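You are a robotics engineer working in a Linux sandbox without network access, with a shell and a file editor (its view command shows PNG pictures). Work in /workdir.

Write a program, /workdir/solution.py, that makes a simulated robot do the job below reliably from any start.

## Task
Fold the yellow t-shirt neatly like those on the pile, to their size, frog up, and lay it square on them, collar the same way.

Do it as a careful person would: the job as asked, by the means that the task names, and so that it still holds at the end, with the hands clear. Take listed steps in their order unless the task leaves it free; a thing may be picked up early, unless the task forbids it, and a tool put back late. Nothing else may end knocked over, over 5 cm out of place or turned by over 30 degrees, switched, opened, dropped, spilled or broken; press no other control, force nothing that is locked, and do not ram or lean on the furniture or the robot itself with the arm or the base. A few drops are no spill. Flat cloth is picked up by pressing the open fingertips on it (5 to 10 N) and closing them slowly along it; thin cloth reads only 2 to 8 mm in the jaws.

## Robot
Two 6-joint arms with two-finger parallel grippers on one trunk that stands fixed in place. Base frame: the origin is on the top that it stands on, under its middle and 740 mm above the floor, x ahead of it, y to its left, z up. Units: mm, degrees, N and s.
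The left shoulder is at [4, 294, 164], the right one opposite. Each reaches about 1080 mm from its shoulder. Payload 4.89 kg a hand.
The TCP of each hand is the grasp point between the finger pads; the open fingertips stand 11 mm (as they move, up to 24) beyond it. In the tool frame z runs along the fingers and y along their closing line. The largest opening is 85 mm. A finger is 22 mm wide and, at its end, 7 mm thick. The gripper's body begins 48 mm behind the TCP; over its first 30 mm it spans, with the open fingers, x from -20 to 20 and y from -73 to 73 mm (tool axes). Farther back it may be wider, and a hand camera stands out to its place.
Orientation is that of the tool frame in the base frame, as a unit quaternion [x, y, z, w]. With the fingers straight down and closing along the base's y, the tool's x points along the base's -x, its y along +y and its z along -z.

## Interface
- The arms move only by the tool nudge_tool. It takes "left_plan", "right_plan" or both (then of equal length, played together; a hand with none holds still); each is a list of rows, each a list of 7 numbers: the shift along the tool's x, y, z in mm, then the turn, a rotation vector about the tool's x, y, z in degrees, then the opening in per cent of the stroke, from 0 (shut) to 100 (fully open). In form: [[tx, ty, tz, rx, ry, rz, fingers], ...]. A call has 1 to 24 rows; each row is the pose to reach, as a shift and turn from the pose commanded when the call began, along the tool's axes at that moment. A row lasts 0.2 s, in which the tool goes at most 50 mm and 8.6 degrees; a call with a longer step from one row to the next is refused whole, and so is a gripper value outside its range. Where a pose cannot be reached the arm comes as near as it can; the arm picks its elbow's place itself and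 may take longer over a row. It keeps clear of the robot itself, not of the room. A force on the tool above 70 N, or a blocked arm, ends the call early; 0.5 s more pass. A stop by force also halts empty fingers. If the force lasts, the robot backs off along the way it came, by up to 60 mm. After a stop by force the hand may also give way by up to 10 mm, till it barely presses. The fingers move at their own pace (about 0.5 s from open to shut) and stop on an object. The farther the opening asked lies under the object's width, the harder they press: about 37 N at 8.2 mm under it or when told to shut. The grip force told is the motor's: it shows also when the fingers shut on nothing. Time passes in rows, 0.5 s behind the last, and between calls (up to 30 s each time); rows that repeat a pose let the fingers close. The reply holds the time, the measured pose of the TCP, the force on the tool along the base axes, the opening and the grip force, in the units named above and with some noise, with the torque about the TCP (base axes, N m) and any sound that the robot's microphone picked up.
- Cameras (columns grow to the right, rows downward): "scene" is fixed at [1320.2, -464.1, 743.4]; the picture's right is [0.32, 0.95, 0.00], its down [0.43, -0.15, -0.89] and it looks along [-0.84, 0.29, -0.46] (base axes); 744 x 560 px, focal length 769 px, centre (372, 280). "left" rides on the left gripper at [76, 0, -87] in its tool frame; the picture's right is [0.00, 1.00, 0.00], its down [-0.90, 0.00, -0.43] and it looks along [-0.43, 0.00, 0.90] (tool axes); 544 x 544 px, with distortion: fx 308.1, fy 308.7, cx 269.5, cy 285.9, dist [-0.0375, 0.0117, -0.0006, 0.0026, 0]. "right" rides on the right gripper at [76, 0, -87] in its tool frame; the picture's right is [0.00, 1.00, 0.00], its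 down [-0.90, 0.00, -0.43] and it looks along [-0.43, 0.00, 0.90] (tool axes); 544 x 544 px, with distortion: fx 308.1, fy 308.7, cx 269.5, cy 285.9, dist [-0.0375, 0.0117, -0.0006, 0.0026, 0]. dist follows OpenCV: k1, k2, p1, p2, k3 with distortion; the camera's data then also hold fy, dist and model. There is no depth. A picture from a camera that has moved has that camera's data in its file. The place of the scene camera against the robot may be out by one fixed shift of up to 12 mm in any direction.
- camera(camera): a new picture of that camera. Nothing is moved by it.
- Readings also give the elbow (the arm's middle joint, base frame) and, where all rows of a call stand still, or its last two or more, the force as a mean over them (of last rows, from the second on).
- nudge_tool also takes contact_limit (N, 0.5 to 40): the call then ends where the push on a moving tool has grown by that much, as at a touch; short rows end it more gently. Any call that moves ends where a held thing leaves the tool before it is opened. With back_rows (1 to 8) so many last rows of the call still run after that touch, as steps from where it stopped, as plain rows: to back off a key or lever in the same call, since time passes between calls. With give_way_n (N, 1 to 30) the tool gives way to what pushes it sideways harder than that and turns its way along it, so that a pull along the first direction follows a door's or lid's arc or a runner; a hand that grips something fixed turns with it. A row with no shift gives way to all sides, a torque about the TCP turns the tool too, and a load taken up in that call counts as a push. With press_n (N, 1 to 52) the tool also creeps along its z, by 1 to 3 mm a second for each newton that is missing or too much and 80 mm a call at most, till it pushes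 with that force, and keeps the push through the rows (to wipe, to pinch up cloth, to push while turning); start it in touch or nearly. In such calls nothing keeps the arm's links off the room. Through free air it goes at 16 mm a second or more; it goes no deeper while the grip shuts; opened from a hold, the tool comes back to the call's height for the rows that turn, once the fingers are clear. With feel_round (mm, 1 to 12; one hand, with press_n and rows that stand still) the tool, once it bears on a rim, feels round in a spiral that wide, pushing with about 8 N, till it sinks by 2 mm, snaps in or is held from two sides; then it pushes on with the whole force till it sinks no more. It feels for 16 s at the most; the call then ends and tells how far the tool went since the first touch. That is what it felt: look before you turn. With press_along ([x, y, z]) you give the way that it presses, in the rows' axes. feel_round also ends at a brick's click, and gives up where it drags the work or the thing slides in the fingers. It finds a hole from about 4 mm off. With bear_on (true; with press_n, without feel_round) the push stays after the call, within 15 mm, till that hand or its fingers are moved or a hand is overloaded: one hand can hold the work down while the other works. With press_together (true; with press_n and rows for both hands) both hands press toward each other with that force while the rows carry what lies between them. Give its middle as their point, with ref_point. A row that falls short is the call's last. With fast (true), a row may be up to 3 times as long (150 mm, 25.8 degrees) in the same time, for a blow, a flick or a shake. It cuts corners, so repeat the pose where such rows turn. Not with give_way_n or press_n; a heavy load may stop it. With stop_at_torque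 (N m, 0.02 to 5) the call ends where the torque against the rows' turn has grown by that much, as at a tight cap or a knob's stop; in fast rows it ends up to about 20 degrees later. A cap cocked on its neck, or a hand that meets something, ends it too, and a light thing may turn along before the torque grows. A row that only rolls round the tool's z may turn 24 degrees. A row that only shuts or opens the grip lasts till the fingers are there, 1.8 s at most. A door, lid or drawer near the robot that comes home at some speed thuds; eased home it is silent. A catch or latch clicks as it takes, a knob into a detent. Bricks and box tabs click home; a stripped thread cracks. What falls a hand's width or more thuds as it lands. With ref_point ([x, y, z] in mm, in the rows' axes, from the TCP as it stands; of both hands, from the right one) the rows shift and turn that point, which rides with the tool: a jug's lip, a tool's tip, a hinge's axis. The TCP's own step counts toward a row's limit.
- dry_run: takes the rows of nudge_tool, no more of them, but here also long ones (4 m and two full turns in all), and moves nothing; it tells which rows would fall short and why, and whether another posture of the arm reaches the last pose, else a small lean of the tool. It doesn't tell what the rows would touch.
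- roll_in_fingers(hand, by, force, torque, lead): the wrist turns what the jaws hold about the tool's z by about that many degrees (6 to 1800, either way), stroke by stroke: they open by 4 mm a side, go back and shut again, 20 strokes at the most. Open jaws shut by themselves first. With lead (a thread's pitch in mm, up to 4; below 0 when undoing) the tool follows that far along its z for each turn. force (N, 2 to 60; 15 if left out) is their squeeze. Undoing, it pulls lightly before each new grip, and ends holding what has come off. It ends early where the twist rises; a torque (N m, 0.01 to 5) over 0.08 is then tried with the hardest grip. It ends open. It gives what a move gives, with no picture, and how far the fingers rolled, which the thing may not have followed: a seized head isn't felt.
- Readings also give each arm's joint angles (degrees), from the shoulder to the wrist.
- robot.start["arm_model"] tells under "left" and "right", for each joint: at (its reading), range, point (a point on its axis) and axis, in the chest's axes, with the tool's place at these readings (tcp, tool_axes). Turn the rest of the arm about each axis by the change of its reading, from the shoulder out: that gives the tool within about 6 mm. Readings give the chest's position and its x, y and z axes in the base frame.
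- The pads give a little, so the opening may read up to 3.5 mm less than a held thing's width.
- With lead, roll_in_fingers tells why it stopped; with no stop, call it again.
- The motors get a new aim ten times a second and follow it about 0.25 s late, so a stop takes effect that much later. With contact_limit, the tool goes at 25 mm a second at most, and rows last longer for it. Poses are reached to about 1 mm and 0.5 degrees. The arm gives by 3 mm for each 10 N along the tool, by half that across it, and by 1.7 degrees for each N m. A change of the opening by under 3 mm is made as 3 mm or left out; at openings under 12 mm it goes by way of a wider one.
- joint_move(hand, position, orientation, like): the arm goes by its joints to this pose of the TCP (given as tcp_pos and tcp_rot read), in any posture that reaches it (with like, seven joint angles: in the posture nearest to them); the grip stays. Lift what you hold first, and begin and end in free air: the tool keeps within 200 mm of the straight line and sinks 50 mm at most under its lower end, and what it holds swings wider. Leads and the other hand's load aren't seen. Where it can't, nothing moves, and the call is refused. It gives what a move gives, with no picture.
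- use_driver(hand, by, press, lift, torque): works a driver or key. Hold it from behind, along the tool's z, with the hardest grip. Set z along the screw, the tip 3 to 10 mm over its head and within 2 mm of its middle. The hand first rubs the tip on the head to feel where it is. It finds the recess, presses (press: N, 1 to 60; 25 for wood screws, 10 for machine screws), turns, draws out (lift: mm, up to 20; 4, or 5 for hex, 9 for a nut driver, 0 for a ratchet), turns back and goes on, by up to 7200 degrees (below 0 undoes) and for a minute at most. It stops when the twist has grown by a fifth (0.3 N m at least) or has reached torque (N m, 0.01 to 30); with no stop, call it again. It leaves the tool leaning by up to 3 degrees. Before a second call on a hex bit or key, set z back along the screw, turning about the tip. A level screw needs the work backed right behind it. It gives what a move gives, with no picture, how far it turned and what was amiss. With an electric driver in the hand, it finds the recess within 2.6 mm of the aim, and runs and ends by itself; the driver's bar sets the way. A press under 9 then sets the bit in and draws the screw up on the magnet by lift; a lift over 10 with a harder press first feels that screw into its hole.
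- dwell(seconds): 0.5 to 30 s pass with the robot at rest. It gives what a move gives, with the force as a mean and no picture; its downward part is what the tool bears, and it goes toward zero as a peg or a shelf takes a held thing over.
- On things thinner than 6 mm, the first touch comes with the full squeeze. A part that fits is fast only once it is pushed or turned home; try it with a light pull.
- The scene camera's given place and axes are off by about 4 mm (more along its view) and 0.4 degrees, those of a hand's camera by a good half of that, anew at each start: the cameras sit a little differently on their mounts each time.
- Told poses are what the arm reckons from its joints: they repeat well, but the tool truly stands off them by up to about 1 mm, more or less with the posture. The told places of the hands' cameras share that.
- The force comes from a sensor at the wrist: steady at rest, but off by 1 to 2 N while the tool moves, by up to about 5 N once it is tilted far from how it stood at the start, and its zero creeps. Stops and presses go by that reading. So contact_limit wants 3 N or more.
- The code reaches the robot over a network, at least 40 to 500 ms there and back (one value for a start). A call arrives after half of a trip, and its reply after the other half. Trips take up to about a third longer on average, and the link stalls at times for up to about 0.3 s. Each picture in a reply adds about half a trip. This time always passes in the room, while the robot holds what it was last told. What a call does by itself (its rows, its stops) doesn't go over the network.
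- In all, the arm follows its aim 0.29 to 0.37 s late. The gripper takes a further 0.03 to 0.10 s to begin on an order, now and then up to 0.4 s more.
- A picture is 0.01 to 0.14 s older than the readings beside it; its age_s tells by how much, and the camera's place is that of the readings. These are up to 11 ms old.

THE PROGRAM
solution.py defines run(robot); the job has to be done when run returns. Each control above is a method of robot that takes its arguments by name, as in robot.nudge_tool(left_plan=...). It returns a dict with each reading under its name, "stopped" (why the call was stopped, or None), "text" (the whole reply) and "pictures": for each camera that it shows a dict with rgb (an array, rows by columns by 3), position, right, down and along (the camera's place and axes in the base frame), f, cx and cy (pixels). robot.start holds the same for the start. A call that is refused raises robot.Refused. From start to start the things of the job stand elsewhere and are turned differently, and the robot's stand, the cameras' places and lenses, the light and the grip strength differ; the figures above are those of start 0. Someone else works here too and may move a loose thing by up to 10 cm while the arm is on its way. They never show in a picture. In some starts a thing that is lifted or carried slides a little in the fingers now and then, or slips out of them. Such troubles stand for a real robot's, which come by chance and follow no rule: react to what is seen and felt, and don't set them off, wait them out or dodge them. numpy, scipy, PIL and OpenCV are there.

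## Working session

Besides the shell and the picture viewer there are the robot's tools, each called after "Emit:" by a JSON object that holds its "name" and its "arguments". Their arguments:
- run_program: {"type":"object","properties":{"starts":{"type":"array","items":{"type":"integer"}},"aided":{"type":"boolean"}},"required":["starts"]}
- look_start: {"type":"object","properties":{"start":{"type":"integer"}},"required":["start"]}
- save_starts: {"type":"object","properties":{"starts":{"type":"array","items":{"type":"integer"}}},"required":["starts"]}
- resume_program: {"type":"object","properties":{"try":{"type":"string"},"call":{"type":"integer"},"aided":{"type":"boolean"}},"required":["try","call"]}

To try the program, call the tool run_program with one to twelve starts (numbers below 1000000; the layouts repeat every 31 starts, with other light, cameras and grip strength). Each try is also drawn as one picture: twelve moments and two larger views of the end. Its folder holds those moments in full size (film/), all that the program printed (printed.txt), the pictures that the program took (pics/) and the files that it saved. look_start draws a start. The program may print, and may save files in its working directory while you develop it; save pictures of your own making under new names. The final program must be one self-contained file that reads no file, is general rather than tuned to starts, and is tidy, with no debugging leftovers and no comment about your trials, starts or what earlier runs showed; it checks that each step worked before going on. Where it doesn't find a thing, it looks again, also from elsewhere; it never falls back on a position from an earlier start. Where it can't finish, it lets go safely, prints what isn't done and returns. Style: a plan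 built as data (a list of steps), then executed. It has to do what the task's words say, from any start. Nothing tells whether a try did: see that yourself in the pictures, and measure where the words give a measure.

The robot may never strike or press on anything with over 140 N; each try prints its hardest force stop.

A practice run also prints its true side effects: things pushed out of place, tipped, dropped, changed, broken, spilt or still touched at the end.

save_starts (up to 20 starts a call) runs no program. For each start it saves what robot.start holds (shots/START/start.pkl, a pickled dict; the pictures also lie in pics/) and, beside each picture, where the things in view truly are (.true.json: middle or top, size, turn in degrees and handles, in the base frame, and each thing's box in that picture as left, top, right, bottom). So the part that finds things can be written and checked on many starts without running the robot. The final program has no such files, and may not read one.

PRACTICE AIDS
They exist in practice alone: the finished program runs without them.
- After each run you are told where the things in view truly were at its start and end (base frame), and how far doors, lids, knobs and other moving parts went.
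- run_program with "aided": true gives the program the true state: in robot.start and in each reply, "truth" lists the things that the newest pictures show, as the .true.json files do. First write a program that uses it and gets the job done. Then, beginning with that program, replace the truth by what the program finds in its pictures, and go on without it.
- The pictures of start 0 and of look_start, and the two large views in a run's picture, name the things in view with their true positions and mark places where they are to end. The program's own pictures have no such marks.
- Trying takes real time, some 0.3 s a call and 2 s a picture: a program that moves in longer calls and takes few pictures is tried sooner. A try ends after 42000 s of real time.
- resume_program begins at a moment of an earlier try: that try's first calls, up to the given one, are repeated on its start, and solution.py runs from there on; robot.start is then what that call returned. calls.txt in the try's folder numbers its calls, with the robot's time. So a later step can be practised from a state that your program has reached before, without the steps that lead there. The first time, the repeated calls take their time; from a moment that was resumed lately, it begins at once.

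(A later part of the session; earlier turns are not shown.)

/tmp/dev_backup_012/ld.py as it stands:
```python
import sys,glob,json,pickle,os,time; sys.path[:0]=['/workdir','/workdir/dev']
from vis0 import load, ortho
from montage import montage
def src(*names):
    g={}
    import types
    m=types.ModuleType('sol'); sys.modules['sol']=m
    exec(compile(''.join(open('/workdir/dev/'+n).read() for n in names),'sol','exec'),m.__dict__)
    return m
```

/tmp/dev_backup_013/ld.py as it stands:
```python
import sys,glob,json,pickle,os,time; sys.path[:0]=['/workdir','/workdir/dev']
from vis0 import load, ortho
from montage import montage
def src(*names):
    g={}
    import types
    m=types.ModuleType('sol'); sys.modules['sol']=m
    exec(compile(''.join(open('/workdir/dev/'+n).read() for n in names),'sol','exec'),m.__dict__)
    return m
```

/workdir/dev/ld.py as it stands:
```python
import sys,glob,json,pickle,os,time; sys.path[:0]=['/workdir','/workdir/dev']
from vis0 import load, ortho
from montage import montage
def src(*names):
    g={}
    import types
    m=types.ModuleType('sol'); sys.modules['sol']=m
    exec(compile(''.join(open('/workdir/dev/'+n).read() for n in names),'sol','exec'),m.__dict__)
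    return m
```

```bash
cd /workdir; cat dev/job.py
```

```text
# ---------------------------------------------------------------- the job

def note(*text):
    pass


IDLE = {hand: Way(np.array([400.0, 420 * SIDE[hand], 260.0]), 0.0, STROKE, slack=30) for hand in HANDS}


def eye_over(xy, height, tilt=12.0):
    """The hand's pose that puts its camera over a place."""
    return Way(at(xy, height) - tool_axes(0.0, (tilt, 0.0))[0] @ [76, 0, -87 - TIP], 0.0, STROKE, (tilt, 0.0), slack=15)


class Job:
    variant = 0

    def __init__(self, robot):
        self.arms = Arms(robot)
        self.pile = self.view = self.shirt = self.body = self.top_view = None
        self.edge = 550.0
        self.side = 1.0
        self.last_move = None
        self.laid = False

    # ---- looking

    @property
    def near(self):
        """The hand on the free side of the table."""
        return HANDS[int(self.side > 0)]

    @property
    def far(self):
        """The hand on the pile's side."""
        return HANDS[int(self.side < 0)]

    def parking(self):
        x, y = self.pile.middle
        return {self.near: eye_over((440, -150 * self.side), 665),
                self.far: eye_over((np.clip(x + 20, 290, 440), self.side * np.clip(abs(y), 270, 320)), 520)}

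    def survey(self):
        for x, y in ((400, 240), (300, 260), (470, 180)):
            self.arms.travel({hand: [eye_over((x, y * SIDE[hand]), 560)] for hand in HANDS})
            pictures = [self.arms.picture(hand) for hand in HANDS]
            piles = [pile for pile in map(find_pile, pictures) if pile]
            if piles:
                self.pile = piles[0]
                self.side = np.sign(self.pile.middle[1])
                self.edge = min(TopView(picture, 4.0).far_edge() for picture in pictures)
                self.arms.elbow_room[self.near] += 70
                note("pile", self.pile, "edge", self.edge)
                return

    def knows_pile(self):
        return self.pile is not None

    def off_pile(self, view):
        """The largest piece of cloth beside the pile."""
        corners = self.pile.corners(10)
        shape = np.concatenate([view.shifted(corners, z) for z in (0, PILE_HEIGHT + 25 * self.laid)])
        beside = view.cloth & ~paint(cv2.convexHull(shape.astype(np.float32))[:, 0])
        return next(iter(pieces(ndimage.binary_opening(beside, iterations=2), 4000)), None)

    def look(self):
        if self.pile is None:
            return
        poses = self.parking()
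        self.arms.travel({hand: [pose] for hand, pose in poses.items()})
        picture = self.arms.picture(self.far)
        if self.laid:
            self.top_view = TopView(picture, PILE_HEIGHT + 16)
        else:
            self.pile = find_pile(picture) or self.pile
        self.view = TopView(self.arms.picture(self.near), 4.0)
        for last in (False, False, True):
            self.shirt = self.off_pile(self.view)
            if last or (self.laid if self.shirt is None else self.view.shows_all_of(self.shirt)):
                break
            x, y = (250, 0) if self.shirt is None else GRID[grow(self.shirt, 5) & ~self.view.seen].mean(0)
            eye = np.clip(x + 60, 280, 620), -self.side * np.clip(-self.side * y, 0, 300)
            self.arms.travel({self.near: [eye_over(eye, 480)], self.far: [poses[self.far]]})
            self.view.add(TopView(self.arms.picture(self.near), 4.0))
        if self.shirt is None and not self.laid:
            raise Setback("the shirt is not in sight")

    def shows(self, colour):
        return (colour & self.shirt).sum() * PX ** 2 > 150

    def rim(self):
        """The shirt's outline, along and across its body."""
        return self.body.local(outline(self.shirt)).T

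    # ---- room on the table

    def place_for(self, half, angle, spread, x_wanted):
        """The pose near this heading in which a shape (half of it, along and across) lies best on the free table."""
        shape = np.r_[half, np.multiply(half, [1, -1])]
        options = []
        middles = np.stack(np.meshgrid(np.arange(250, 500, 10), -self.side * np.arange(0, 320, 10)), -1).reshape(-1, 1, 2)
        for turn in np.arange(-spread, spread + 1, 5):
            points = middles + Box(np.zeros(2), angle + turn, 0, 0).point(*shape.T)
            x, y = points[..., 0], np.abs(points[..., 1])
            over = [33 - self.pile.distance(points), x - max(self.edge - 15, 550), (y - 420) / 2,
                    (200 - np.hypot(x - 60, y - 420)) / 2, (150 - np.hypot(x, y)) / 2]
            cost = sum(np.maximum(part, 0).max(1) ** 2 for part in over) + 0.5 * turn ** 2
            cost += 0.01 * middles[:, 0, 1] ** 2 + 0.03 * (middles[:, 0, 0] - x_wanted) ** 2
            options.append((cost.min(), middles[cost.argmin(), 0].astype(float), angle + turn))
        _, middle, angle = min(options, key=lambda option: option[0])
        note("place", middle, angle)
        return middle, direction(angle)

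    def folding_heading(self):
        """The collar's heading for folding: away from that of the pile, since the shirt is turned over onto it."""
        return 0.0 if abs(wrap(self.pile.angle)) > 90 else 180.0

    # ---- carrying

    def reach_for(self, choices, hands=HANDS):
        """Goes to the first of these sets of grips that the arms have room for; returns its hands and the routes from there."""
        tried = []
        for grips in choices:
            tried.append(assign(grips, IDLE, hands, self.arms.elbow_room))
            if tried[-1][0] > -3:
                break
        room, hands, paths = max(tried, key=lambda option: option[0], default=(-np.inf, (), {}))
        note("take %d room %.0f" % (len(tried), room), {h: (paths[h][1].tip[:2], round(paths[h][1].yaw)) for h in hands})
        if room < -15:
            raise Setback("the arms cannot reach a carry")
        self.arms.travel({hand: path[:2] for hand, path in paths.items()})
        return hands, {hand: path[2:] for hand, path in paths.items()}

    def take(self, choices, hands=HANDS):
        """Reaches for a set of grips, presses the open fingers on the cloth and shuts them; returns the routes."""
        hands, routes = self.reach_for(choices, hands)
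        poses = {hand: self.arms.pose[hand] for hand in hands}
        self.arms.send({hand: np.array([way.vector()] * 3 + [replace(way, opening=0.0).vector()])
                        for hand, way in poses.items()}, press_n=PRESS)
        if not all(self.arms.holds(hand) for hand in hands):
            raise Setback("a pinch came up empty")
        return routes

    def let_go(self):
        """Lowers what the hands may hold, opens them and raises them."""
        paths = {}
        for hand in HANDS:
            way = self.arms.here(hand)
            if way.opening < 10 and way.tip[2] > 90:
                way = replace(way, tip=at(way.tip, 90), slack=45)
            opened = replace(way, opening=max(way.opening, 50))
            paths[hand] = [way, opened, replace(opened, tip=at(way.tip, max(way.tip[2], 150)), slack=45)]
        self.arms.send(self.arms.plan(paths)[0])

    # ---- spreading

    def lay_by_one(self, grip):
        """Hangs the shirt from one pinch and lays it out long."""
        middle, travel = self.place_for([[-270, 60], [-150, 80], [0, 90], [200, 0]], -90 * self.side, 30, 400)
        turn = np.clip(wrap(heading(travel) - grip.closing + 90, 180), -45, 45)
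        route = laying(grip.spot, middle + 200 * travel, travel, 460, turn, -10)
        route = self.take([[replace(grip, route=route)]], [self.near])
        self.laid = False
        self.arms.move(route)

    def lay_by_two(self, choices, length, widest):
        """Hangs the shirt between two pinches, draws it taut and lays it down; a choice is (grips, end, travel, turn, lean)."""
        routes = self.take(together(grips, laying((grips[0].spot + grips[1].spot) / 2, end, travel, length, turn, 40, lean))
                           for grips, end, travel, turn, lean in choices)
        line = routes["left"][3].tip - routes["right"][3].tip
        span, outward = np.linalg.norm(line), unit(line)
        if widest > span + 12:
            taut = {hand: replace(route[3], tip=route[3].tip + SIDE[hand] * outward * (widest - span) / 2)
                    for hand, route in routes.items()}
            self.arms.move({hand: route[:4] + [taut[hand]] for hand, route in routes.items()}, upto=4)
            self.arms.move({hand: [replace(way, lean=self.arms.pose[hand].lean, slack=9, speed=5)]
                            for hand, way in taut.items()}, contact_limit=3.5)
            gained = np.linalg.norm(self.arms.pose["left"].tip - self.arms.pose["right"].tip) - 4 - span
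            note("span", span, "gained", gained)
            routes = {hand: [replace(way, tip=way.tip + SIDE[hand] * outward * gained / 2) for way in route[4:]]
                      for hand, route in routes.items()}
        self.arms.move(routes)

    def lay_by_ends(self, tips):
        middle, travel = self.place_for([[165, 220], [60, 200], [0, 145], [-80, 145], [-165, 145]], 0.0, 20, 430)
        grips = [Grip(*tip_grip(self.shirt, tip)) for tip in tips]
        turn = wrap(heading(across(travel)) - heading(tips[0] - tips[1]), 180)
        turns = [turn, wrap(turn + 180)][:1 + (abs(turn) > 50)]
        self.lay_by_two([(grips, middle + 165 * travel, travel, turn, 0.0) for turn in turns], 335, 430)

    def lay_by_hem(self, corners):
        """Lays the shirt face down by its hem: with the collar as for folding, or else a quarter turn nearer to that."""
        line = unit(corners[1] - corners[0])
        axis = across(line)
        short = ((outline(self.shirt) - corners[0]) @ axis).max() < 375
        face_up = self.shows(self.view.water) or short != self.shows(self.view.frog)
        note("face up", face_up)
        holds = [([Grip(*tip_grip(self.shirt, corner)) for corner in corners], 40.0 * face_up)]
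        if face_up:
            holds.insert(0, ([edge_grip(self.shirt, corner + sign * 20 * line - 30 * axis, axis, 6.0)[0]
                              for corner, sign in zip(corners, (1, -1))], RELEASE_LEAN))
        choices = []
        for collar, spread in ((self.folding_heading(), 25), (90 * self.side, 15), (-90 * self.side, 15)):
            middle, toward = self.place_for(SHIRT - [SHIRT_LENGTH / 2, 0], collar, spread, 400)
            turn = wrap(heading(toward) - heading(axis) + 180 * face_up)
            if abs(turn) < 135:
                choices += [(grips, middle - (200 - lean / 3) * toward, -toward, turn, lean) for grips, lean in holds]
        self.lay_by_two(choices, 425, 255)

    def next_move(self):
        """The move that brings the shirt, as it lies now, nearest to lying flat, and what to take it by."""
        if self.laid and (self.shirt is None or self.shirt.sum() * PX ** 2 < 15000):
            return "one", self.lay_by_one, Grip(self.pile.middle - [0, 40 * self.side], 45.0 * self.side, top=PILE_HEIGHT + 25)
        rim, ends = outline(self.shirt), farthest_pair(self.shirt)
        if self.laid:
            return "one", self.lay_by_one, Grip(*tip_grip(self.shirt, rim[self.pile.distance(rim).argmax()]), top=10)
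        body, off = find_body(self.shirt)
        hem = find_hem(self.view, self.shirt)
        note("body", body, "off %.0f" % off, "hem", hem, "ends", ends, "area", self.shirt.sum() * PX ** 2)
        if body and body.length > 370 and off < 15:
            hem = [rim[(rim @ direction(body.angle + turn)).argmax()] for turn in (135, -135)]
        if hem and self.hem_lays < 3:
            return "hem", self.lay_by_hem, hem
        if self.last_move == "ends":
            deepest = rim[np.abs((rim - ends[0]) @ across(unit(ends[1] - ends[0]))).argmax()]
            return "deepest", self.lay_by_ends, (deepest, rim[np.linalg.norm(rim - deepest, axis=1).argmax()])
        if self.last_move in ("one", "hem") and np.linalg.norm(ends[0] - ends[1]) > 320:
            return "ends", self.lay_by_ends, ends
        tip = rim[np.linalg.norm(rim - GRID[self.shirt].mean(0), axis=1).argmax()]
        return "one", self.lay_by_one, Grip(*tip_grip(self.shirt, tip), top=10)

    hem_lays = 0

    def spread(self):
        name, move, hold = self.next_move()
        note("MOVE", name)
        self.hem_lays = self.hem_lays + 1 if name == "hem" else 0
        self.last_move = None
        move(hold)
        self.last_move = name

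    def lies_flat(self):
        if self.laid or self.last_move != "hem" or self.shows(self.view.frog):
            return False
        self.body, off = find_body(self.shirt)
        if self.body is None or abs(wrap(self.body.angle - self.folding_heading())) > 45:
            return False
        aside = self.rim()[1]
        note("flat?", self.body, "off %.1f" % off, "sleeves", aside.min(), aside.max())
        return self.body.length > 415 and self.body.width > 288 and off < 12

    # ---- folding

    def edge_fold(self, outside, inward, crease, loss, rest, **pinch):
        """The grip that takes an edge, met on the way in from outside, and turns it over a crease."""
        grip, held = edge_grip(self.shirt, outside, inward, **pinch)
        end = held + inward * (2 * (crease - held) @ inward - loss)
        return replace(grip, route=folding(grip, end, rest))

    def overhang(self, sign):
        """How far the shirt stands out beyond the line of this side's fold, from the hem to the shoulder."""
        along, aside = self.rim()
        stations = np.arange(along.min() + 20, along.max() - 35, 20)
        return np.array([np.max(sign * aside[np.abs(along - a) < 11], initial=0) for a in stations]) - FOLDED_WIDTH / 2

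    def in_place(self):
        """Whether the middle of the body still lies where it was spread."""
        along, aside = self.rim()
        ends = along[np.abs(aside) < 70]
        return len(ends) > 0 and max(abs(ends.min() + self.body.length / 2), abs(ends.max() - self.body.length / 2)) < 18

    def fold_side(self, sign):
        body, half = self.body, FOLDED_WIDTH / 2
        inward = -sign * across(direction(body.angle))
        along, aside = self.rim()
        aside = sign * aside
        station, inset = ((14, 18), (30, 16), (48, 14))[self.variant % 3]
        grips = []
        if aside[along < -130].max() > half + 25:
            hem = along[(aside > half) & (aside < half + 50)].min()
            grips.append(self.edge_fold(body.point(hem + station, sign * 200), inward, body.point(0.0, sign * (half - inset)), 0.0, 6.0))
        cuff = np.where(along > 20, aside + 0.4 * along, 0).argmax()
        if aside[along > 20].max() > half + 25:
            sleeve = min(along[cuff], body.length / 2 - (105 if aside[cuff] > 205 else 122))
            grips.append(self.edge_fold(body.point(sleeve, sign * 280), inward, body.point(0.0, sign * (half - 4)), 0.0,
                                        6.0 + 6 * (sign < 0), least=6.0))
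        if not grips:
            raise Setback("the side does not lie straight")
        self.arms.move(self.take([grips] + [[grip] for grip in grips[::-1]]))

    def side_folded(self, sign):
        overhang = self.overhang(sign)
        note("profile", sign, overhang.round())
        return self.in_place() and overhang.max() < 32 and overhang.min() > -28

    def sides(self, first, last):
        """Where the shirt's two sides run, across the body, between two places along it."""
        along, aside = self.rim()
        within = (along > first) & (along < last)
        return np.median(aside[within & (aside > 30)]), np.median(aside[within & (aside < -30)])

    def fold_half(self):
        body, along = self.body, self.rim()[0]
        sides = self.sides(along.min() + 15, along.min() + 55)
        crease = body.point(along.max() - FOLDED_LENGTH - 4)
        note("hem sides", sides)
        self.arms.move(self.take([[
            self.edge_fold(body.point(along.min() - 20, side - sign * 19), direction(body.angle), crease, 20.0, 16.0, least=6.0, top=8.0)
            for side, sign in zip(sides, (1, -1))]]))

    def packet_ends(self):
        """Where the fold and the collar of the halved shirt lie along the body."""
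        along, aside = self.rim()
        return np.median(along[along < along.min() + 18]), along.max()

    def halved(self):
        fold, neck = self.packet_ends()
        overhang = np.r_[self.overhang(1), self.overhang(-1)]
        note("halved", fold, neck, overhang.round())
        return 215 < neck - fold < 262 and overhang.max() < 35 and overhang.min() > -30

    # ---- onto the pile

    def lay_on_pile(self):
        body, inward = self.body, -direction(self.body.angle)
        fold, neck = self.packet_ends()
        middle = np.mean(self.sides(fold + 25, neck - 45))
        opening = np.clip(2 * (neck - fold) - body.length + 3, 46, 70)
        grips, held = zip(*(edge_grip(self.shirt, body.point(neck + 20, middle + sign * 66), inward, 5.0, 10.0, opening, 6.0)
                            for sign in (1, -1)))
        length = body.local(np.mean(held, 0))[0] - fold
        note("packet", fold, neck, middle, length, opening)
        route = turning_over((grips[0].spot + grips[1].spot) / 2, inward, length,
                             self.pile.point(13 - (neck - fold) / 2), direction(self.pile.angle))
        routes = self.take([together(grips, route)])
        self.laid = True
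        self.arms.move(routes)

    def on_pile(self, margin=30.0):
        """Whether the shirt lies frog up on the pile, collar the same way, with all of it within a margin of the edges."""
        if not self.laid or self.shirt is not None:
            return False
        prints = [box for box, _ in find_prints(self.top_view) if self.pile.distance(box.middle) < 0]
        if len(prints) != 1:
            return False
        cloth = min(pieces(self.top_view.cloth, 20000), key=lambda piece: np.linalg.norm(GRID[piece].mean(0) - self.pile.middle))
        shift, turn = self.pile.local(prints[0].middle), wrap(prints[0].angle - self.pile.angle)
        beyond = self.pile.distance(outline(cloth)).max()
        note("on pile", shift, turn, beyond)
        return np.abs(shift).max() < margin and abs(turn) < margin / 2 and beyond < margin

    def smooth(self):
        """Strokes both shoulders outward with the shut fingers."""
        pile, z = self.pile, PILE_HEIGHT + 12
        strokes = [Grip(pile.point(58.0, aside), pile.angle, [Way(at(pile.point(98.0, aside), z), 0.0, 0.0, speed=12),
                                                              Way(at(pile.point(98.0, aside), z + 70), 0.0, 0.0, speed=25)], z, 0.0)
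                   for aside in (64.0, -64.0)]
        together_room = assign(strokes, IDLE, HANDS, self.arms.elbow_room)[0]
        for group in [strokes] if together_room > 7 else [[stroke] for stroke in strokes]:
            self.arms.move(self.reach_for([group])[1])
```

```bash
cd /workdir; cat dev/dry5.py; cat dev/t.py; cat dev/fake.py; cat dev/smoke.py; cat dev/seq.py; cat dev/onpile.py; ls runs | tail -40
```

```text
from dry import *
np.set_printoptions(precision=0,suppress=True,linewidth=250)
Z=np.load('/workdir/dev/dry.npz'); neg,pos,nb,pb=(Z[k] for k in('neg','pos','nb','pb'))
names=['base','u0','u1','u2','u3','u4','f0','f1','f2','f3','wrist','hub','t185','t130','t75','fa','fb','cam','tb','t260','tipa','tipb']
R=np.array([92,88,58,58,58,70,66,50,52,60,56,48,48,52,40,24,24,28,24,50,16,16.])
M=S.MAST.copy(); M[0,3]=45
def body(B):
    a=(np.linalg.norm(B[:,1:,None]-M[:,:3],axis=-1)-R[1:,None]-M[:,3]).reshape(len(B),-1)-5
    b=(np.linalg.norm(B[:,10:,None]-B[:,None,:4],axis=-1)-R[10:,None]-R[:4]).reshape(len(B),-1)-8
    return a,b
a,b=body(pos); c=np.minimum(a.min(1),b.min(1)); print('pos',np.percentile(c,[50,90,97,99,100]))
for k in np.flatnonzero(c>0):
    B=pos[k]; z=S.unit(B[13]-B[12]); x=S.unit((B[17]-B[13])-z*((B[17]-B[13])@z)); y=np.cross(z,x); tcp=B[13]+130*z
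    if a[k].min()<b[k].min(): i,j=divmod(a[k].argmin(),len(M)); print(round(c[k]),names[i+1],'mast',M[j,2],B[i+1])
    else: i,j=divmod(b[k].argmin(),4); print(round(c[k]),names[i+10],names[j],'u0 in tool',np.array([x,y,z])@(B[1]-tcp),'tcp',tcp)
a,b=body(neg); c=np.minimum(a.min(1),b.min(1)); print('neg',np.percentile(c,[0,.1,1,3,10]))
def two(X): return (np.linalg.norm(X[:,0,1:,None]-X[:,1,None,1:],axis=-1)-R[1:,None]-R[1:]).reshape(len(X),-1)-8
c=two(pb); print('two pos',np.percentile(c.min(1),[50,90,97,99,100]))
for k in np.flatnonzero(c.min(1)>0): i,j=divmod(c[k].argmin(),21); print(round(c[k].min()),names[i+1],names[j+1])
print('two neg',np.percentile(two(nb).min(1),[0,.1,1,3,10]))
import sys; sys.path.insert(0,'/workdir/dev')
from fake import *
from why import why
np.set_printoptions(precision=0,suppress=True,linewidth=250)
S=src("core.py","vision.py","handle.py","job.py")
out=[]; V_='-v' in sys.argv; args=[a for a in sys.argv[1:] if a.isdigit()]
S.note=lambda *a: out.append(' '.join(map(str,a)))
def play(self,plan,**o):
    rows,room,c=plan
    if room<0: out.append('ROOM %.0f %s %s'%(room,o,{h:r[-1,:4] for h,r in rows.items()})+(why(S,rows,self.elbow_room) if V_ else ''))
    self.send(rows,**o)
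S.Arms.play=play
oa=S.assign
def assign(*a):
    r=oa(*a); out.append('r%.0f'%r[0])
    if r[0]<0 and V_:
        out.append(why(S,S.choose_leans(S.refine(r[2])[0],a[3])[0],a[3]))
    return r
S.assign=assign
class V: pass
for n,(p,sh,edge) in layouts().items():
    if p is None or (args and str(n) not in args): continue
    out.clear(); f=Fake(n); j=S.Job(f); t0=time.time(); j.variant=n; j.view=V(); j.view.water=j.view.frog=0; j.shows=lambda c: False
    j.arms.move({h:[S.eye_over((400,240*S.SIDE[h]),560)] for h in S.HANDS})
    j.pile=S.Box(np.array(p[:2],float),p[2],214,182); j.side=np.sign(p[1]); j.edge=edge; j.arms.elbow_room[j.near]+=70
    def park(name): j.arms.travel({h:[w] for h,w in j.parking().items()}); out.append('| '+name)
    pf=j.place_for; last=[]
    def place(*a):
        r=pf(*a); last[:]=r[0],S.heading(r[1]); return r
    j.place_for=place
    full=lambda b: S.paint(S.shirt_points(b,np.r_[S.SHIRT,S.SHIRT[::-1]*[1,-1]]))
    def T(f,*a):
        try: f(*a)
        except S.Setback as e: out.append('SETBACK '+str(e))
    park('one'); j.shirt=S.paint(np.array(sh['corners'])[:,:2]); rim=S.outline(j.shirt)
    T(j.lay_by_one,S.Grip(*S.tip_grip(j.shirt,rim[np.linalg.norm(rim-sh['own_corners'][3][:2],axis=1).argmin()])))
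    park('ends'); b=S.Box(last[0],last[1],0,0); j.shirt=S.paint(b.point(np.array([-195,-100,215,-100]),np.array([0,80,0,-80])))
    T(j.lay_by_ends,S.farthest_pair(j.shirt)); park('hem')
    def at_end(rows=None):
        a,b=[j.arms.pose[h].tip[:2] for h in S.HANDS]; return (a+b)/2, S.across(S.unit(a-b))
    b=S.Box(last[0],last[1],330,302)
    for k in range(3):
        up=(k==0 and (n%2==1)!=('-u' in sys.argv))
        j.shirt=full(b); j.shows=lambda c,u=up,k=k: (u if c==1 else (not u and k==0)); j.view.water=1
        T(j.lay_by_hem,[b.point(-b.length/2,151),b.point(-b.length/2,-151)]); m,t=at_end()
        t=t*np.sign(t@(np.array([400,-j.side*80])-m)); b=S.Box(m+t*210,S.heading(t),428,302); park('hem')
        if abs(S.wrap(b.angle-j.folding_heading()))<45: break
    out.append('SIDES %s %.0f'%(b.middle,b.angle))
    j.body=b; j.shirt=full(b); T(j.fold_side,1); park(''); T(j.fold_side,-1); park('half')
    j.shirt=S.paint(S.Box(b.middle,b.angle,420,180).corners()); T(j.fold_half); park('pile')
    j.shirt=S.paint(S.Box(b.point(92.),b.angle,240,180).corners())
    T(j.lay_on_pile); park('smooth'); T(j.smooth); park('off'); j.shirt=None; T(j.spread); park('')
    print(n,np.array(p),edge,'t=%.0f'%(f.o['t']),' '.join(o for o in out if not o.startswith(('span','strip','packet','take','face','place','hem sides','MOVE'))),flush=True)
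import sys; sys.path.insert(0,'/workdir/dev')
from ld import *
import numpy as np, cv2
from scipy.spatial.transform import Rotation as Rot
class Refused(Exception): pass
class Fake:
    Refused=Refused
    def __init__(s,n):
        s.start=pickle.load(open(f'/workdir/shots/{n}/start.pkl','rb')); s.o=dict(s.start); s.o['t']=0.; s.o['stopped']=None; s.trace=[]
    def nudge_tool(s,**kw):
        o=dict(s.o)
        for h in ('left','right'):
            if h+'_plan' not in kw: continue
            P=np.array(kw[h+'_plan']); assert 1<=len(P)<=24
            Q=np.r_[np.zeros((1,6)),P[:,:6]]
            d=np.linalg.norm(np.diff(Q[:,:3],axis=0),axis=1); R=Rot.from_rotvec(Q[:,3:],degrees=True); a=np.degrees((R[:-1].inv()*R[1:]).magnitude())
            if d.max()>50 or a.max()>8.6: raise Refused(f'step {d.max():.1f} {a.max():.1f}')
            R0=Rot.from_quat(o[h+'_tcp_rot'])
            o[h+'_tcp_pos']=list(np.array(o[h+'_tcp_pos'])+R0.apply(P[-1,:3])); o[h+'_tcp_rot']=list((R0*R[-1]).as_quat())
            o[h+'_gripper_width']=max(3.,P[-1,6]*.85); n=len(P)
        o['t']+=0.2*n+0.7; s.o=o; return o
    def camera(s,camera): return {'pictures':{camera:None}}
def layouts():
    L={}
    known={0:(307,285,214),1:(163,-189,1),21:(286,-324,-31),22:(323,-313,-31),24:(254,-268,8),6:(284,313,202)}
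    for n in range(31):
        T=[t for g in glob.glob(f'/workdir/shots/{n}/pics/*.true.json') for t in json.load(open(g))['things']]
        p=[t for t in T if t['name'].startswith('folded')]; sh=[t for t in T if t['name']=='yellow t-shirt']
        p=(*p[0]['centre'][:2],p[0]['yaw']+90) if p else known.get(n)
        B=n in (1,2,12,15,16,17,21,22,24,29,30)
        edge=700 if B or n in(27,28) else 550 if n==26 else 600 if n in(5,7,20) else 645
        L[n]=(p,sh[0] if sh else None,edge)
    return L
if __name__=='__main__':
    for n,(p,s,e) in layouts().items(): print(n,p,s and s['centre'],e)
import sys; sys.path.insert(0,'/workdir/dev')
from fake import *
np.set_printoptions(precision=1,suppress=True,linewidth=250)
S=src("core.py","vision.py","handle.py","job.py","plan.py")
S.note=print
def P(run,n): return glob.glob(f'/workdir/runs/{run}_start27/pics/{n:03d}_*.png')[0]
seq=[P('008',n) for n in (2,3,6,7,16,17,31,32,42,44)]+[P('011',n) for n in (51,52,59,60,68,69,78,79,90,91,90,91)]
f=Fake(27)
def camera(camera):
    g=seq.pop(0); print('PIC',camera,g); assert camera in g
    return {'pictures':{camera:load(g)}}
f.camera=camera
S.run(f)
# seq.py cols runs[:from[:to]]... : ortho views of the shirt camera at every look, with the move that followed
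import sys,re; sys.path.insert(0,'/workdir/dev')
from ld import *
import numpy as np, cv2
def looks(d):
    out=[]
    for g in sorted(glob.glob(d+'/pics/*.png')):
        if 'scene' in g or '/000_' in g: continue
        c=json.load(open(g[:-4]+'.json'))
        if c['position'][2]>580: out.append(g)
    return out
def marks(d):
    m={}; n=0
    for l in open(d+'/log.txt'):
        r=re.match(r'#(\d+) pic',l)
        if r: n=int(r[1]); m[n]=dict(t='',g=[])
        elif not n: continue
        elif l.startswith('MOVE'): m[n]['t']+=' '+l[5:].strip()
        elif l.startswith('STEP') and 'spread' not in l: m[n]['t']+=' '+l[5:].strip().replace('fold ','').replace('in the ','')[:14]
        elif l.startswith('face up True'): m[n]['t']+=' FLIP'
        elif l.startswith('setback'): m[n]['t']+=' !'
        elif l.startswith('take'): m[n]['g']+=[(float(a),float(b),float(c)) for a,b,c in re.findall(r'array\(\[ *(-?[\d.]+) *, *(-?[\d.]+) *\]\), (-?\d+)',l)]
    ks=sorted(m); P=allpics(d); out={}
    for i,(k,g) in enumerate(zip(ks,P)): out[g]=m[k]
    L=looks(d); last=None
    for g in P:
        if g in L: last=g
        elif last and g in out: out[last]=dict(t=out[last]['t']+out[g]['t'],g=out[last]['g']+out[g]['g'])
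    return out
def allpics(d): return [g for g in sorted(glob.glob(d+'/pics/*.png')) if '/000_' not in g]
if __name__=='__main__':
    cols=int(sys.argv[1]); ims=[];lab=[]
    for d in sys.argv[2:]:
        d,*r=d.split(':'); L=looks(d); M=marks(d)
        if r: L=L[int(r[0]):int(r[1]) if len(r)>1 else None]
        for g in L:
            c=load(g); y0=-460 if c['position'][1]<0 else -300
            im=ortho(c,x0=70,x1=690,y0=y0,y1=y0+760,s=2)[:,:,::-1].copy(); k=M.get(g,dict(t='',g=[]))
            for x,y,yaw in k['g']:
                h=19.5*np.array([-np.sin(np.radians(yaw)),np.cos(np.radians(yaw))]); P=lambda q:(int((q[1]-y0)/2),int((q[0]-70)/2))
                cv2.line(im,P([x,y]-h),P([x,y]+h),(255,0,0),2)
            ims.append(im); lab.append(d.split('start')[1]+'/'+os.path.basename(g)[:3]+k['t'])
        while len(ims)%cols: ims.append(np.zeros_like(ims[0])); lab.append('')
    montage(ims,'/workdir/view/a.png',cols,min(380,1960//cols),lab)
# onpile.py cols pic:x:y:angle:z ... : ortho in the pile's true frame with its nominal box
import sys; sys.path.insert(0,'/workdir/dev')
from ld import *
from vis0 import project
import numpy as np, cv2
S=src('core.py','vision.py')
def framed(g,x,y,ang,z,h=150,s=.5):
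    c=load(g); b=S.Box(np.array([x,y]),ang,229,189)
    A,B=np.meshgrid(np.arange(h,-h,-s),np.arange(h,-h,-s),indexing='ij')
    uv=project(c,np.dstack([b.point(A,B),np.full_like(A,z)])).astype('f')
    im=cv2.remap(c['rgb'],uv[...,0],uv[...,1],cv2.INTER_CUBIC)[:,:,::-1].copy()
    for m,col in ((0,(255,0,0)),(25,(0,0,255)),(-25,(0,0,255))):
        cv2.rectangle(im,(int((h-94.5-m)/s),int((h-114.5-m)/s)),(int((h+94.5+m)/s),int((h+114.5+m)/s)),col,1)
    return im
if __name__=='__main__':
    ims=[];lab=[]
    for a in sys.argv[2:]:
        g,*r=a.split(':'); ims.append(framed(g,*map(float,r))); lab.append(g[5:].replace('pics/',''))
    montage(ims,'view/a.png',int(sys.argv[1]),min(600,1950//int(sys.argv[1])),lab)
008_start15
008_start18
008_start21
008_start22
008_start26
008_start27
008_start3
008_start5
008_start6
009_start3
010_start27
011_start27
012_start27
013_start31
013_start32
013_start33
013_start34
013_start38
013_start40
013_start44
013_start48
013_start51
013_start53
013_start57
013_start61
014_start53
015_start0
015_start1
015_start2
015_start3
015_start4
015_start5
016_start0
016_start1
016_start2
016_start3
016_start4
016_start5
016_start6
016_start7
```

```bash
cd /workdir; cat runs/013_start31/log.txt | cut -c1-260 | grep -v "^      " | head -120
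```

```text
wall 1798450708.158874
variant 1
STEP find the pile
#1 t=2.0 (+2.0) real=5 rows=6  
#2 pic left {"centre": [414.0, -74.0, 26.0], "corners": [[291.0, -18.0, 8.0], [416.0, -189.0, 8.0], [531.0, -73.0, 5.0], [450.0, 20.0, 31.0]], "top_z": 73.0, "own_corners": [[395.0, -73.0, 1.0], [445.0, -117.0, 1.0], [477.0, -145.0, 5.0], [329.0, -24.0, 1.0]],
#3 pic right {"centre": [414.0, -74.0, 26.0], "corners": [[291.0, -18.0, 8.0], [416.0, -189.0, 8.0], [531.0, -73.0, 5.0], [450.0, 20.0, 31.0]], "top_z": 73.0, "own_corners": [[395.0, -73.0, 1.0], [445.0, -117.0, 1.0], [477.0, -145.0, 5.0], [329.0, -24.0, 1.0]]
pile Box(middle=array([303.5, 284.4]), angle=-144.68603871946158, length=214.0, width=182.0) edge 643.0
#4 t=4.1 (+2.1) real=5 rows=4  
#5 pic left {"centre": [414.0, -74.0, 26.0], "corners": [[291.0, -18.0, 8.0], [416.0, -189.0, 8.0], [531.0, -73.0, 5.0], [450.0, 20.0, 31.0]], "top_z": 73.0, "own_corners": [[395.0, -73.0, 1.0], [445.0, -117.0, 1.0], [477.0, -145.0, 5.0], [329.0, -24.0, 1.0]],
#6 pic right {"centre": [414.0, -74.0, 26.0], "corners": [[291.0, -18.0, 8.0], [416.0, -189.0, 8.0], [531.0, -73.0, 5.0], [450.0, 20.0, 31.0]], "top_z": 73.0, "own_corners": [[395.0, -73.0, 1.0], [445.0, -117.0, 1.0], [477.0, -145.0, 5.0], [329.0, -24.0, 1.0]]
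STEP spread the shirt face down
body None off inf hem None ends (array([ 490., -190.]), array([286., -14.])) area 35672.0
MOVE one
place [420. -80.] -95.0
take 1 room 8 {'right': (array([300.5, -25.4]), -1)}
#7 t=8.6 (+4.5) real=29 rows=14  
#8 t=15.0 (+6.4) real=341 rows=4 {'press_n': 7.0} 
#9 t=19.6 (+4.6) real=244 rows=18  
#10 t=24.2 (+4.6) real=200 rows=18  
#11 t=27.2 (+3.0) real=9 rows=11  
#12 pic left {"centre": [466.0, -43.0, 13.0], "corners": [[399.0, -272.0, 14.0], [404.0, -278.0, 12.0], [552.0, 133.0, 2.0], [454.0, 117.0, 17.0]], "top_z": 48.0, "own_corners": [[393.0, -2.0, 2.0], [529.0, 156.0, 3.0], [500.0, 112.0, 1.0], [409.0, -244.0, 1.0
#13 pic right {"centre": [466.0, -43.0, 13.0], "corners": [[399.0, -272.0, 14.0], [404.0, -278.0, 12.0], [552.0, 133.0, 2.0], [454.0, 117.0, 17.0]], "top_z": 48.0, "own_corners": [[393.0, -2.0, 2.0], [529.0, 156.0, 3.0], [500.0, 112.0, 1.0], [409.0, -244.0, 1.
STEP spread the shirt face down
body None off inf hem None ends (array([ 398., -280.]), array([520., 160.])) area 54920.0
MOVE ends
place [430. -30.] 0.0
take 1 room 18 {'right': (array([ 403.7, -252.6]), 78), 'left': (array([515.8, 142.5]), 76)}
#14 t=32.8 (+5.6) real=34 rows=13  
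#15 t=34.6 (+1.8) real=106 rows=4 {'press_n': 7.0} 
#16 t=38.3 (+3.7) real=263 rows=14  
#17 t=39.6 (+1.3) real=77 rows=3 {'contact_limit': 3.5} 
span 409.77927034191663 gained 16.510135443908553
#18 t=44.1 (+4.5) real=226 rows=17  
#19 t=47.6 (+3.5) real=18 rows=13  
#20 pic left {"centre": [488.0, -47.0, 7.0], "corners": [[290.0, 74.0, 8.0], [332.0, -151.0, 2.0], [606.0, -258.0, 15.0], [607.0, 202.0, 11.0]], "top_z": 36.0, "own_corners": [[407.0, -11.0, 19.0], [603.0, 201.0, 2.0], [287.0, 64.0, 9.0], [580.0, -232.0, 8.0]]
#21 pic right {"centre": [488.0, -47.0, 7.0], "corners": [[290.0, 74.0, 8.0], [332.0, -151.0, 2.0], [606.0, -258.0, 15.0], [607.0, 202.0, 11.0]], "top_z": 36.0, "own_corners": [[407.0, -11.0, 19.0], [603.0, 201.0, 2.0], [287.0, 64.0, 9.0], [580.0, -232.0, 8.0]
STEP spread the shirt face down
body None off inf hem None ends (array([ 586., -260.]), array([602., 204.])) area 94376.0
MOVE deepest
place [430. -30.] 0.0
take 1 room 10 {'left': (array([296.5,  56.7]), -34), 'right': (array([ 588.6, -241.6]), 40)}
#22 t=53.2 (+5.6) real=38 rows=13  
#23 t=59.5 (+6.3) real=409 rows=4 {'press_n': 7.0} 
#24 t=63.9 (+4.4) real=287 rows=14  
#25 t=65.3 (+1.4) real=86 rows=3 {'contact_limit': 3.5} 
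span 407.95661755657625 gained 16.852967064908
#26 t=69.8 (+4.5) real=279 rows=17  
#27 t=72.8 (+3.0) real=31 rows=11  
#28 pic left {"centre": [507.0, -68.0, 7.0], "corners": [[289.0, 48.0, 10.0], [358.0, -262.0, 11.0], [615.0, -258.0, 22.0], [591.0, 194.0, 2.0]], "top_z": 44.0, "own_corners": [[359.0, -256.0, 2.0], [289.0, 48.0, 10.0], [586.0, 191.0, 12.0], [574.0, -248.0, 2.
#29 pic right {"centre": [507.0, -68.0, 7.0], "corners": [[289.0, 48.0, 10.0], [358.0, -262.0, 11.0], [615.0, -258.0, 22.0], [591.0, 194.0, 2.0]], "top_z": 44.0, "own_corners": [[359.0, -256.0, 2.0], [289.0, 48.0, 10.0], [586.0, 191.0, 12.0], [574.0, -248.0, 2
STEP spread the shirt face down
body Box(middle=array([463.6, -82.3]), angle=np.float64(9.659872948238332), length=np.float64(313.14672716387884), width=np.float64(322.7218041832666)) off 15 hem (array([282.,  44.]), array([ 354., -266.])) ends (array([ 354., -266.]), array([582., 196.])) ar
MOVE hem
face up False
place [400. -20.] 0.0
place [380. -60.] 85.0
place [380. -30.] -85.0
take 1 room 9 {'left': (array([303.4,  29.3]), -34), 'right': (array([ 361.9, -247.5]), 61)}
#30 t=78.6 (+5.8) real=37 rows=13  
#31 t=85.0 (+6.4) real=377 rows=4 {'press_n': 7.0} 
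#32 t=89.6 (+4.6) real=242 rows=18  
#33 t=94.0 (+4.4) real=192 rows=17  
#34 t=97.5 (+3.5) real=12 rows=13  
#35 pic left {"centre": [436.0, -22.0, 4.0], "corners": [[206.0, 135.0, 7.0], [207.0, -166.0, 2.0], [535.0, -265.0, 6.0], [559.0, 191.0, 15.0]], "top_z": 29.0, "own_corners": [[210.0, -156.0, 2.0], [206.0, 135.0, 7.0], [542.0, 166.0, 1.0], [540.0, -252.0, 15.0
#36 pic right {"centre": [436.0, -22.0, 4.0], "corners": [[206.0, 135.0, 7.0], [207.0, -166.0, 2.0], [535.0, -265.0, 6.0], [559.0, 191.0, 15.0]], "top_z": 29.0, "own_corners": [[210.0, -156.0, 2.0], [206.0, 135.0, 7.0], [542.0, 166.0, 1.0], [540.0, -252.0, 15.
flat? Box(middle=array([422.4, -18.7]), angle=np.float64(0.5146450800803478), length=np.float64(436.05333120667336), width=np.float64(319.2678489844791)) off 3.6 sleeves -248.32118368396044 213.62425064701262
STEP fold in the first side
take 1 room 17 {'left': (array([230.1, 111.1]), 1), 'right': (array([533.7, 169.9]), 1)}
#37 t=102.1 (+4.6) real=29 rows=15  
#38 t=104.4 (+2.3) real=116 rows=4 {'press_n': 7.0} 
#39 t=107.8 (+3.4) real=184 rows=13  
#40 t=111.0 (+3.2) real=23 rows=11  
#41 pic left {"centre": [438.0, -44.0, 6.0], "corners": [[219.0, 76.0, 16.0], [215.0, -166.0, 2.0], [537.0, -256.0, 7.0], [629.0, 68.0, 4.0]], "top_z": 38.0, "own_corners": [[217.0, -156.0, 2.0], [211.0, 27.0, 12.0], [543.0, -16.0, 16.0], [542.0, -242.0, 16.0]
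#42 pic right {"centre": [438.0, -44.0, 6.0], "corners": [[219.0, 76.0, 16.0], [215.0, -166.0, 2.0], [537.0, -256.0, 7.0], [629.0, 68.0, 4.0]], "top_z": 38.0, "own_corners": [[217.0, -156.0, 2.0], [211.0, 27.0, 12.0], [543.0, -16.0, 16.0], [542.0, -242.0, 16.0
profile 1 [ 8.  7.  5.  3.  3.  5.  2.  0.  0. -2. -2. -2. -1. -1. -1.  1.  1.  0. -2.  0.]
STEP fold in the second side
take 1 room 15 {'left': (array([ 235.9, -145.8]), 1), 'right': (array([ 533.8, -231.2]), 1)}
#43 t=115.4 (+4.4) real=31 rows=14  
#44 t=117.2 (+1.8) real=102 rows=4 {'press_n': 7.0} 
#45 t=121.2 (+4.0) real=226 rows=16  
#46 t=124.3 (+3.1) real=11 rows=11  
#47 pic left {"centre": [437.0, -21.0, 9.0], "corners": [[217.0, 70.0, 2.0], [217.0, -96.0, 6.0], [617.0, -109.0, 8.0], [629.0, 68.0, 5.0]], "top_z": 49.0, "own_corners": [[217.0, -79.0, 14.0], [210.0, 19.0, 13.0], [542.0, -17.0, 14.0], [535.0, 0.0, 40.0]], "l
#48 pic right {"centre": [437.0, -21.0, 9.0], "corners": [[217.0, 70.0, 2.0], [217.0, -96.0, 6.0], [617.0, -109.0, 8.0], [629.0, 68.0, 5.0]], "top_z": 49.0, "own_corners": [[217.0, -79.0, 14.0], [210.0, 19.0, 13.0], [542.0, -17.0, 14.0], [535.0, 0.0, 40.0]], "
profile -1 [-5. -3. -5. -7. -3.  3.  6.  8.  8.  6.  4.  5.  3.  3.  5.  5.  7.  8.  8.  6.]
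STEP fold the hem up to the shoulders
hem sides (np.float64(90.36888326053236), np.float64(-85.76773095920846))
take 1 room 14 {'left': (array([226.3,  51. ]), -89), 'right': (array([231.6, -87.1]), 91)}
#49 t=129.4 (+5.1) real=35 rows=16  
#50 t=131.7 (+2.3) real=130 rows=4 {'press_n': 7.0} 
#51 t=136.5 (+4.8) real=246 rows=19  
#52 t=139.9 (+3.4) real=11 rows=13  
#53 pic left {"centre": [504.0, -20.0, 14.0], "corners": [[404.0, 70.0, 5.0], [406.0, -108.0, 10.0], [609.0, -111.0, 8.0], [624.0, 64.0, 5.0]], "top_z": 48.0, "own_corners": [[574.0, -80.0, 29.0], [592.0, 26.0, 15.0], [536.0, -19.0, 13.0], [529.0, 1.0, 32.0]],
#54 pic right {"centre": [504.0, -20.0, 14.0], "corners": [[404.0, 70.0, 5.0], [406.0, -108.0, 10.0], [609.0, -111.0, 8.0], [624.0, 64.0, 5.0]], "top_z": 48.0, "own_corners": [[574.0, -80.0, 29.0], [592.0, 26.0, 15.0], [536.0, -19.0, 13.0], [529.0, 1.0, 32.0]]
halved -26.07400883592932 212.11399707680002 [ 8. 10. 11. 11.  9.  9.  9.  9.  8.  6.  2.  5.  5.  5.  5.  7.  7.  8.  8.  6.]
STEP turn the shirt over onto the pile
packet -26.07400883592932 212.11399707680002 1.50705293323211 168.6880059127293 46.0
take 1 room 7 {'left': (array([592.4,  50.4]), -89), 'right': (array([590.5, -81.6]), 91)}
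#55 t=146.2 (+6.3) real=80 rows=15  
#56 t=148.6 (+2.4) real=171 rows=4 {'press_n': 7.0} 
#57 t=153.9 (+5.3) real=387 rows=19  
#58 t=158.2 (+4.3) real=261 rows=18  
#59 t=162.6 (+4.4) real=280 rows=18  
#60 t=167.3 (+4.7) real=18 rows=19  
#61 pic left {"centre": [301.0, 287.0, 58.0], "corners": [[184.0, 298.0, 79.0], [284.0, 163.0, 60.0], [419.0, 258.0, 56.0], [330.0, 411.0, 50.0]], "top_z": 84.0, "own_corners": [[269.0, 197.0, 60.0], [223.0, 276.0, 62.0], [280.0, 285.0, 61.0], [264.0, 282.0, 5
#62 pic right {"centre": [301.0, 287.0, 58.0], "corners": [[184.0, 298.0, 79.0], [284.0, 163.0, 60.0], [419.0, 258.0, 56.0], [330.0, 411.0, 50.0]], "top_z": 84.0, "own_corners": [[269.0, 197.0, 60.0], [223.0, 276.0, 62.0], [280.0, 285.0, 61.0], [264.0, 282.0, 
on pile [-1.5 -0.6] 4.364812955606965 10.810067206647929
STEP smooth the shoulders
take 1 room 15 {'right': (array([290.3, 199.7]), 124), 'left': (array([218.1, 305.3]), -56)}
#63 t=173.0 (+5.7) real=39 rows=20  
#64 t=174.8 (+1.8) real=94 rows=7  
setback the left hand fell short
#65 t=176.2 (+1.4) real=64 rows=5  
#66 t=180.5 (+4.3) real=58 rows=17  
#67 pic left {"centre": [295.0, 283.0, 57.0], "corners": [[171.0, 290.0, 50.0], [260.0, 156.0, 53.0], [416.0, 257.0, 48.0], [324.0, 407.0, 57.0]], "top_z": 80.0, "own_corners": [[257.0, 189.0, 52.0], [216.0, 270.0, 59.0], [274.0, 281.0, 61.0], [260.0, 279.0, 5
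#68 pic right {"centre": [295.0, 283.0, 57.0], "corners": [[171.0, 290.0, 50.0], [260.0, 156.0, 53.0], [416.0, 257.0, 48.0], [324.0, 407.0, 57.0]], "top_z": 80.0, "own_corners": [[257.0, 189.0, 52.0], [216.0, 270.0, 59.0], [274.0, 281.0, 61.0], [260.0, 279.0, 
on pile [14.1 -0.7] 1.9864667520269848 20.24177830144599
wall 1798456903.1185374
```

```bash
cd /workdir; python3 dev/seq.py 8 runs/013_start32:0:8 runs/013_start33:0:8 runs/013_start34:0:8 runs/013_start48:0:8 runs/013_start61:0:8; cp view/a.png view/b.png
```

```text
(no output)
```

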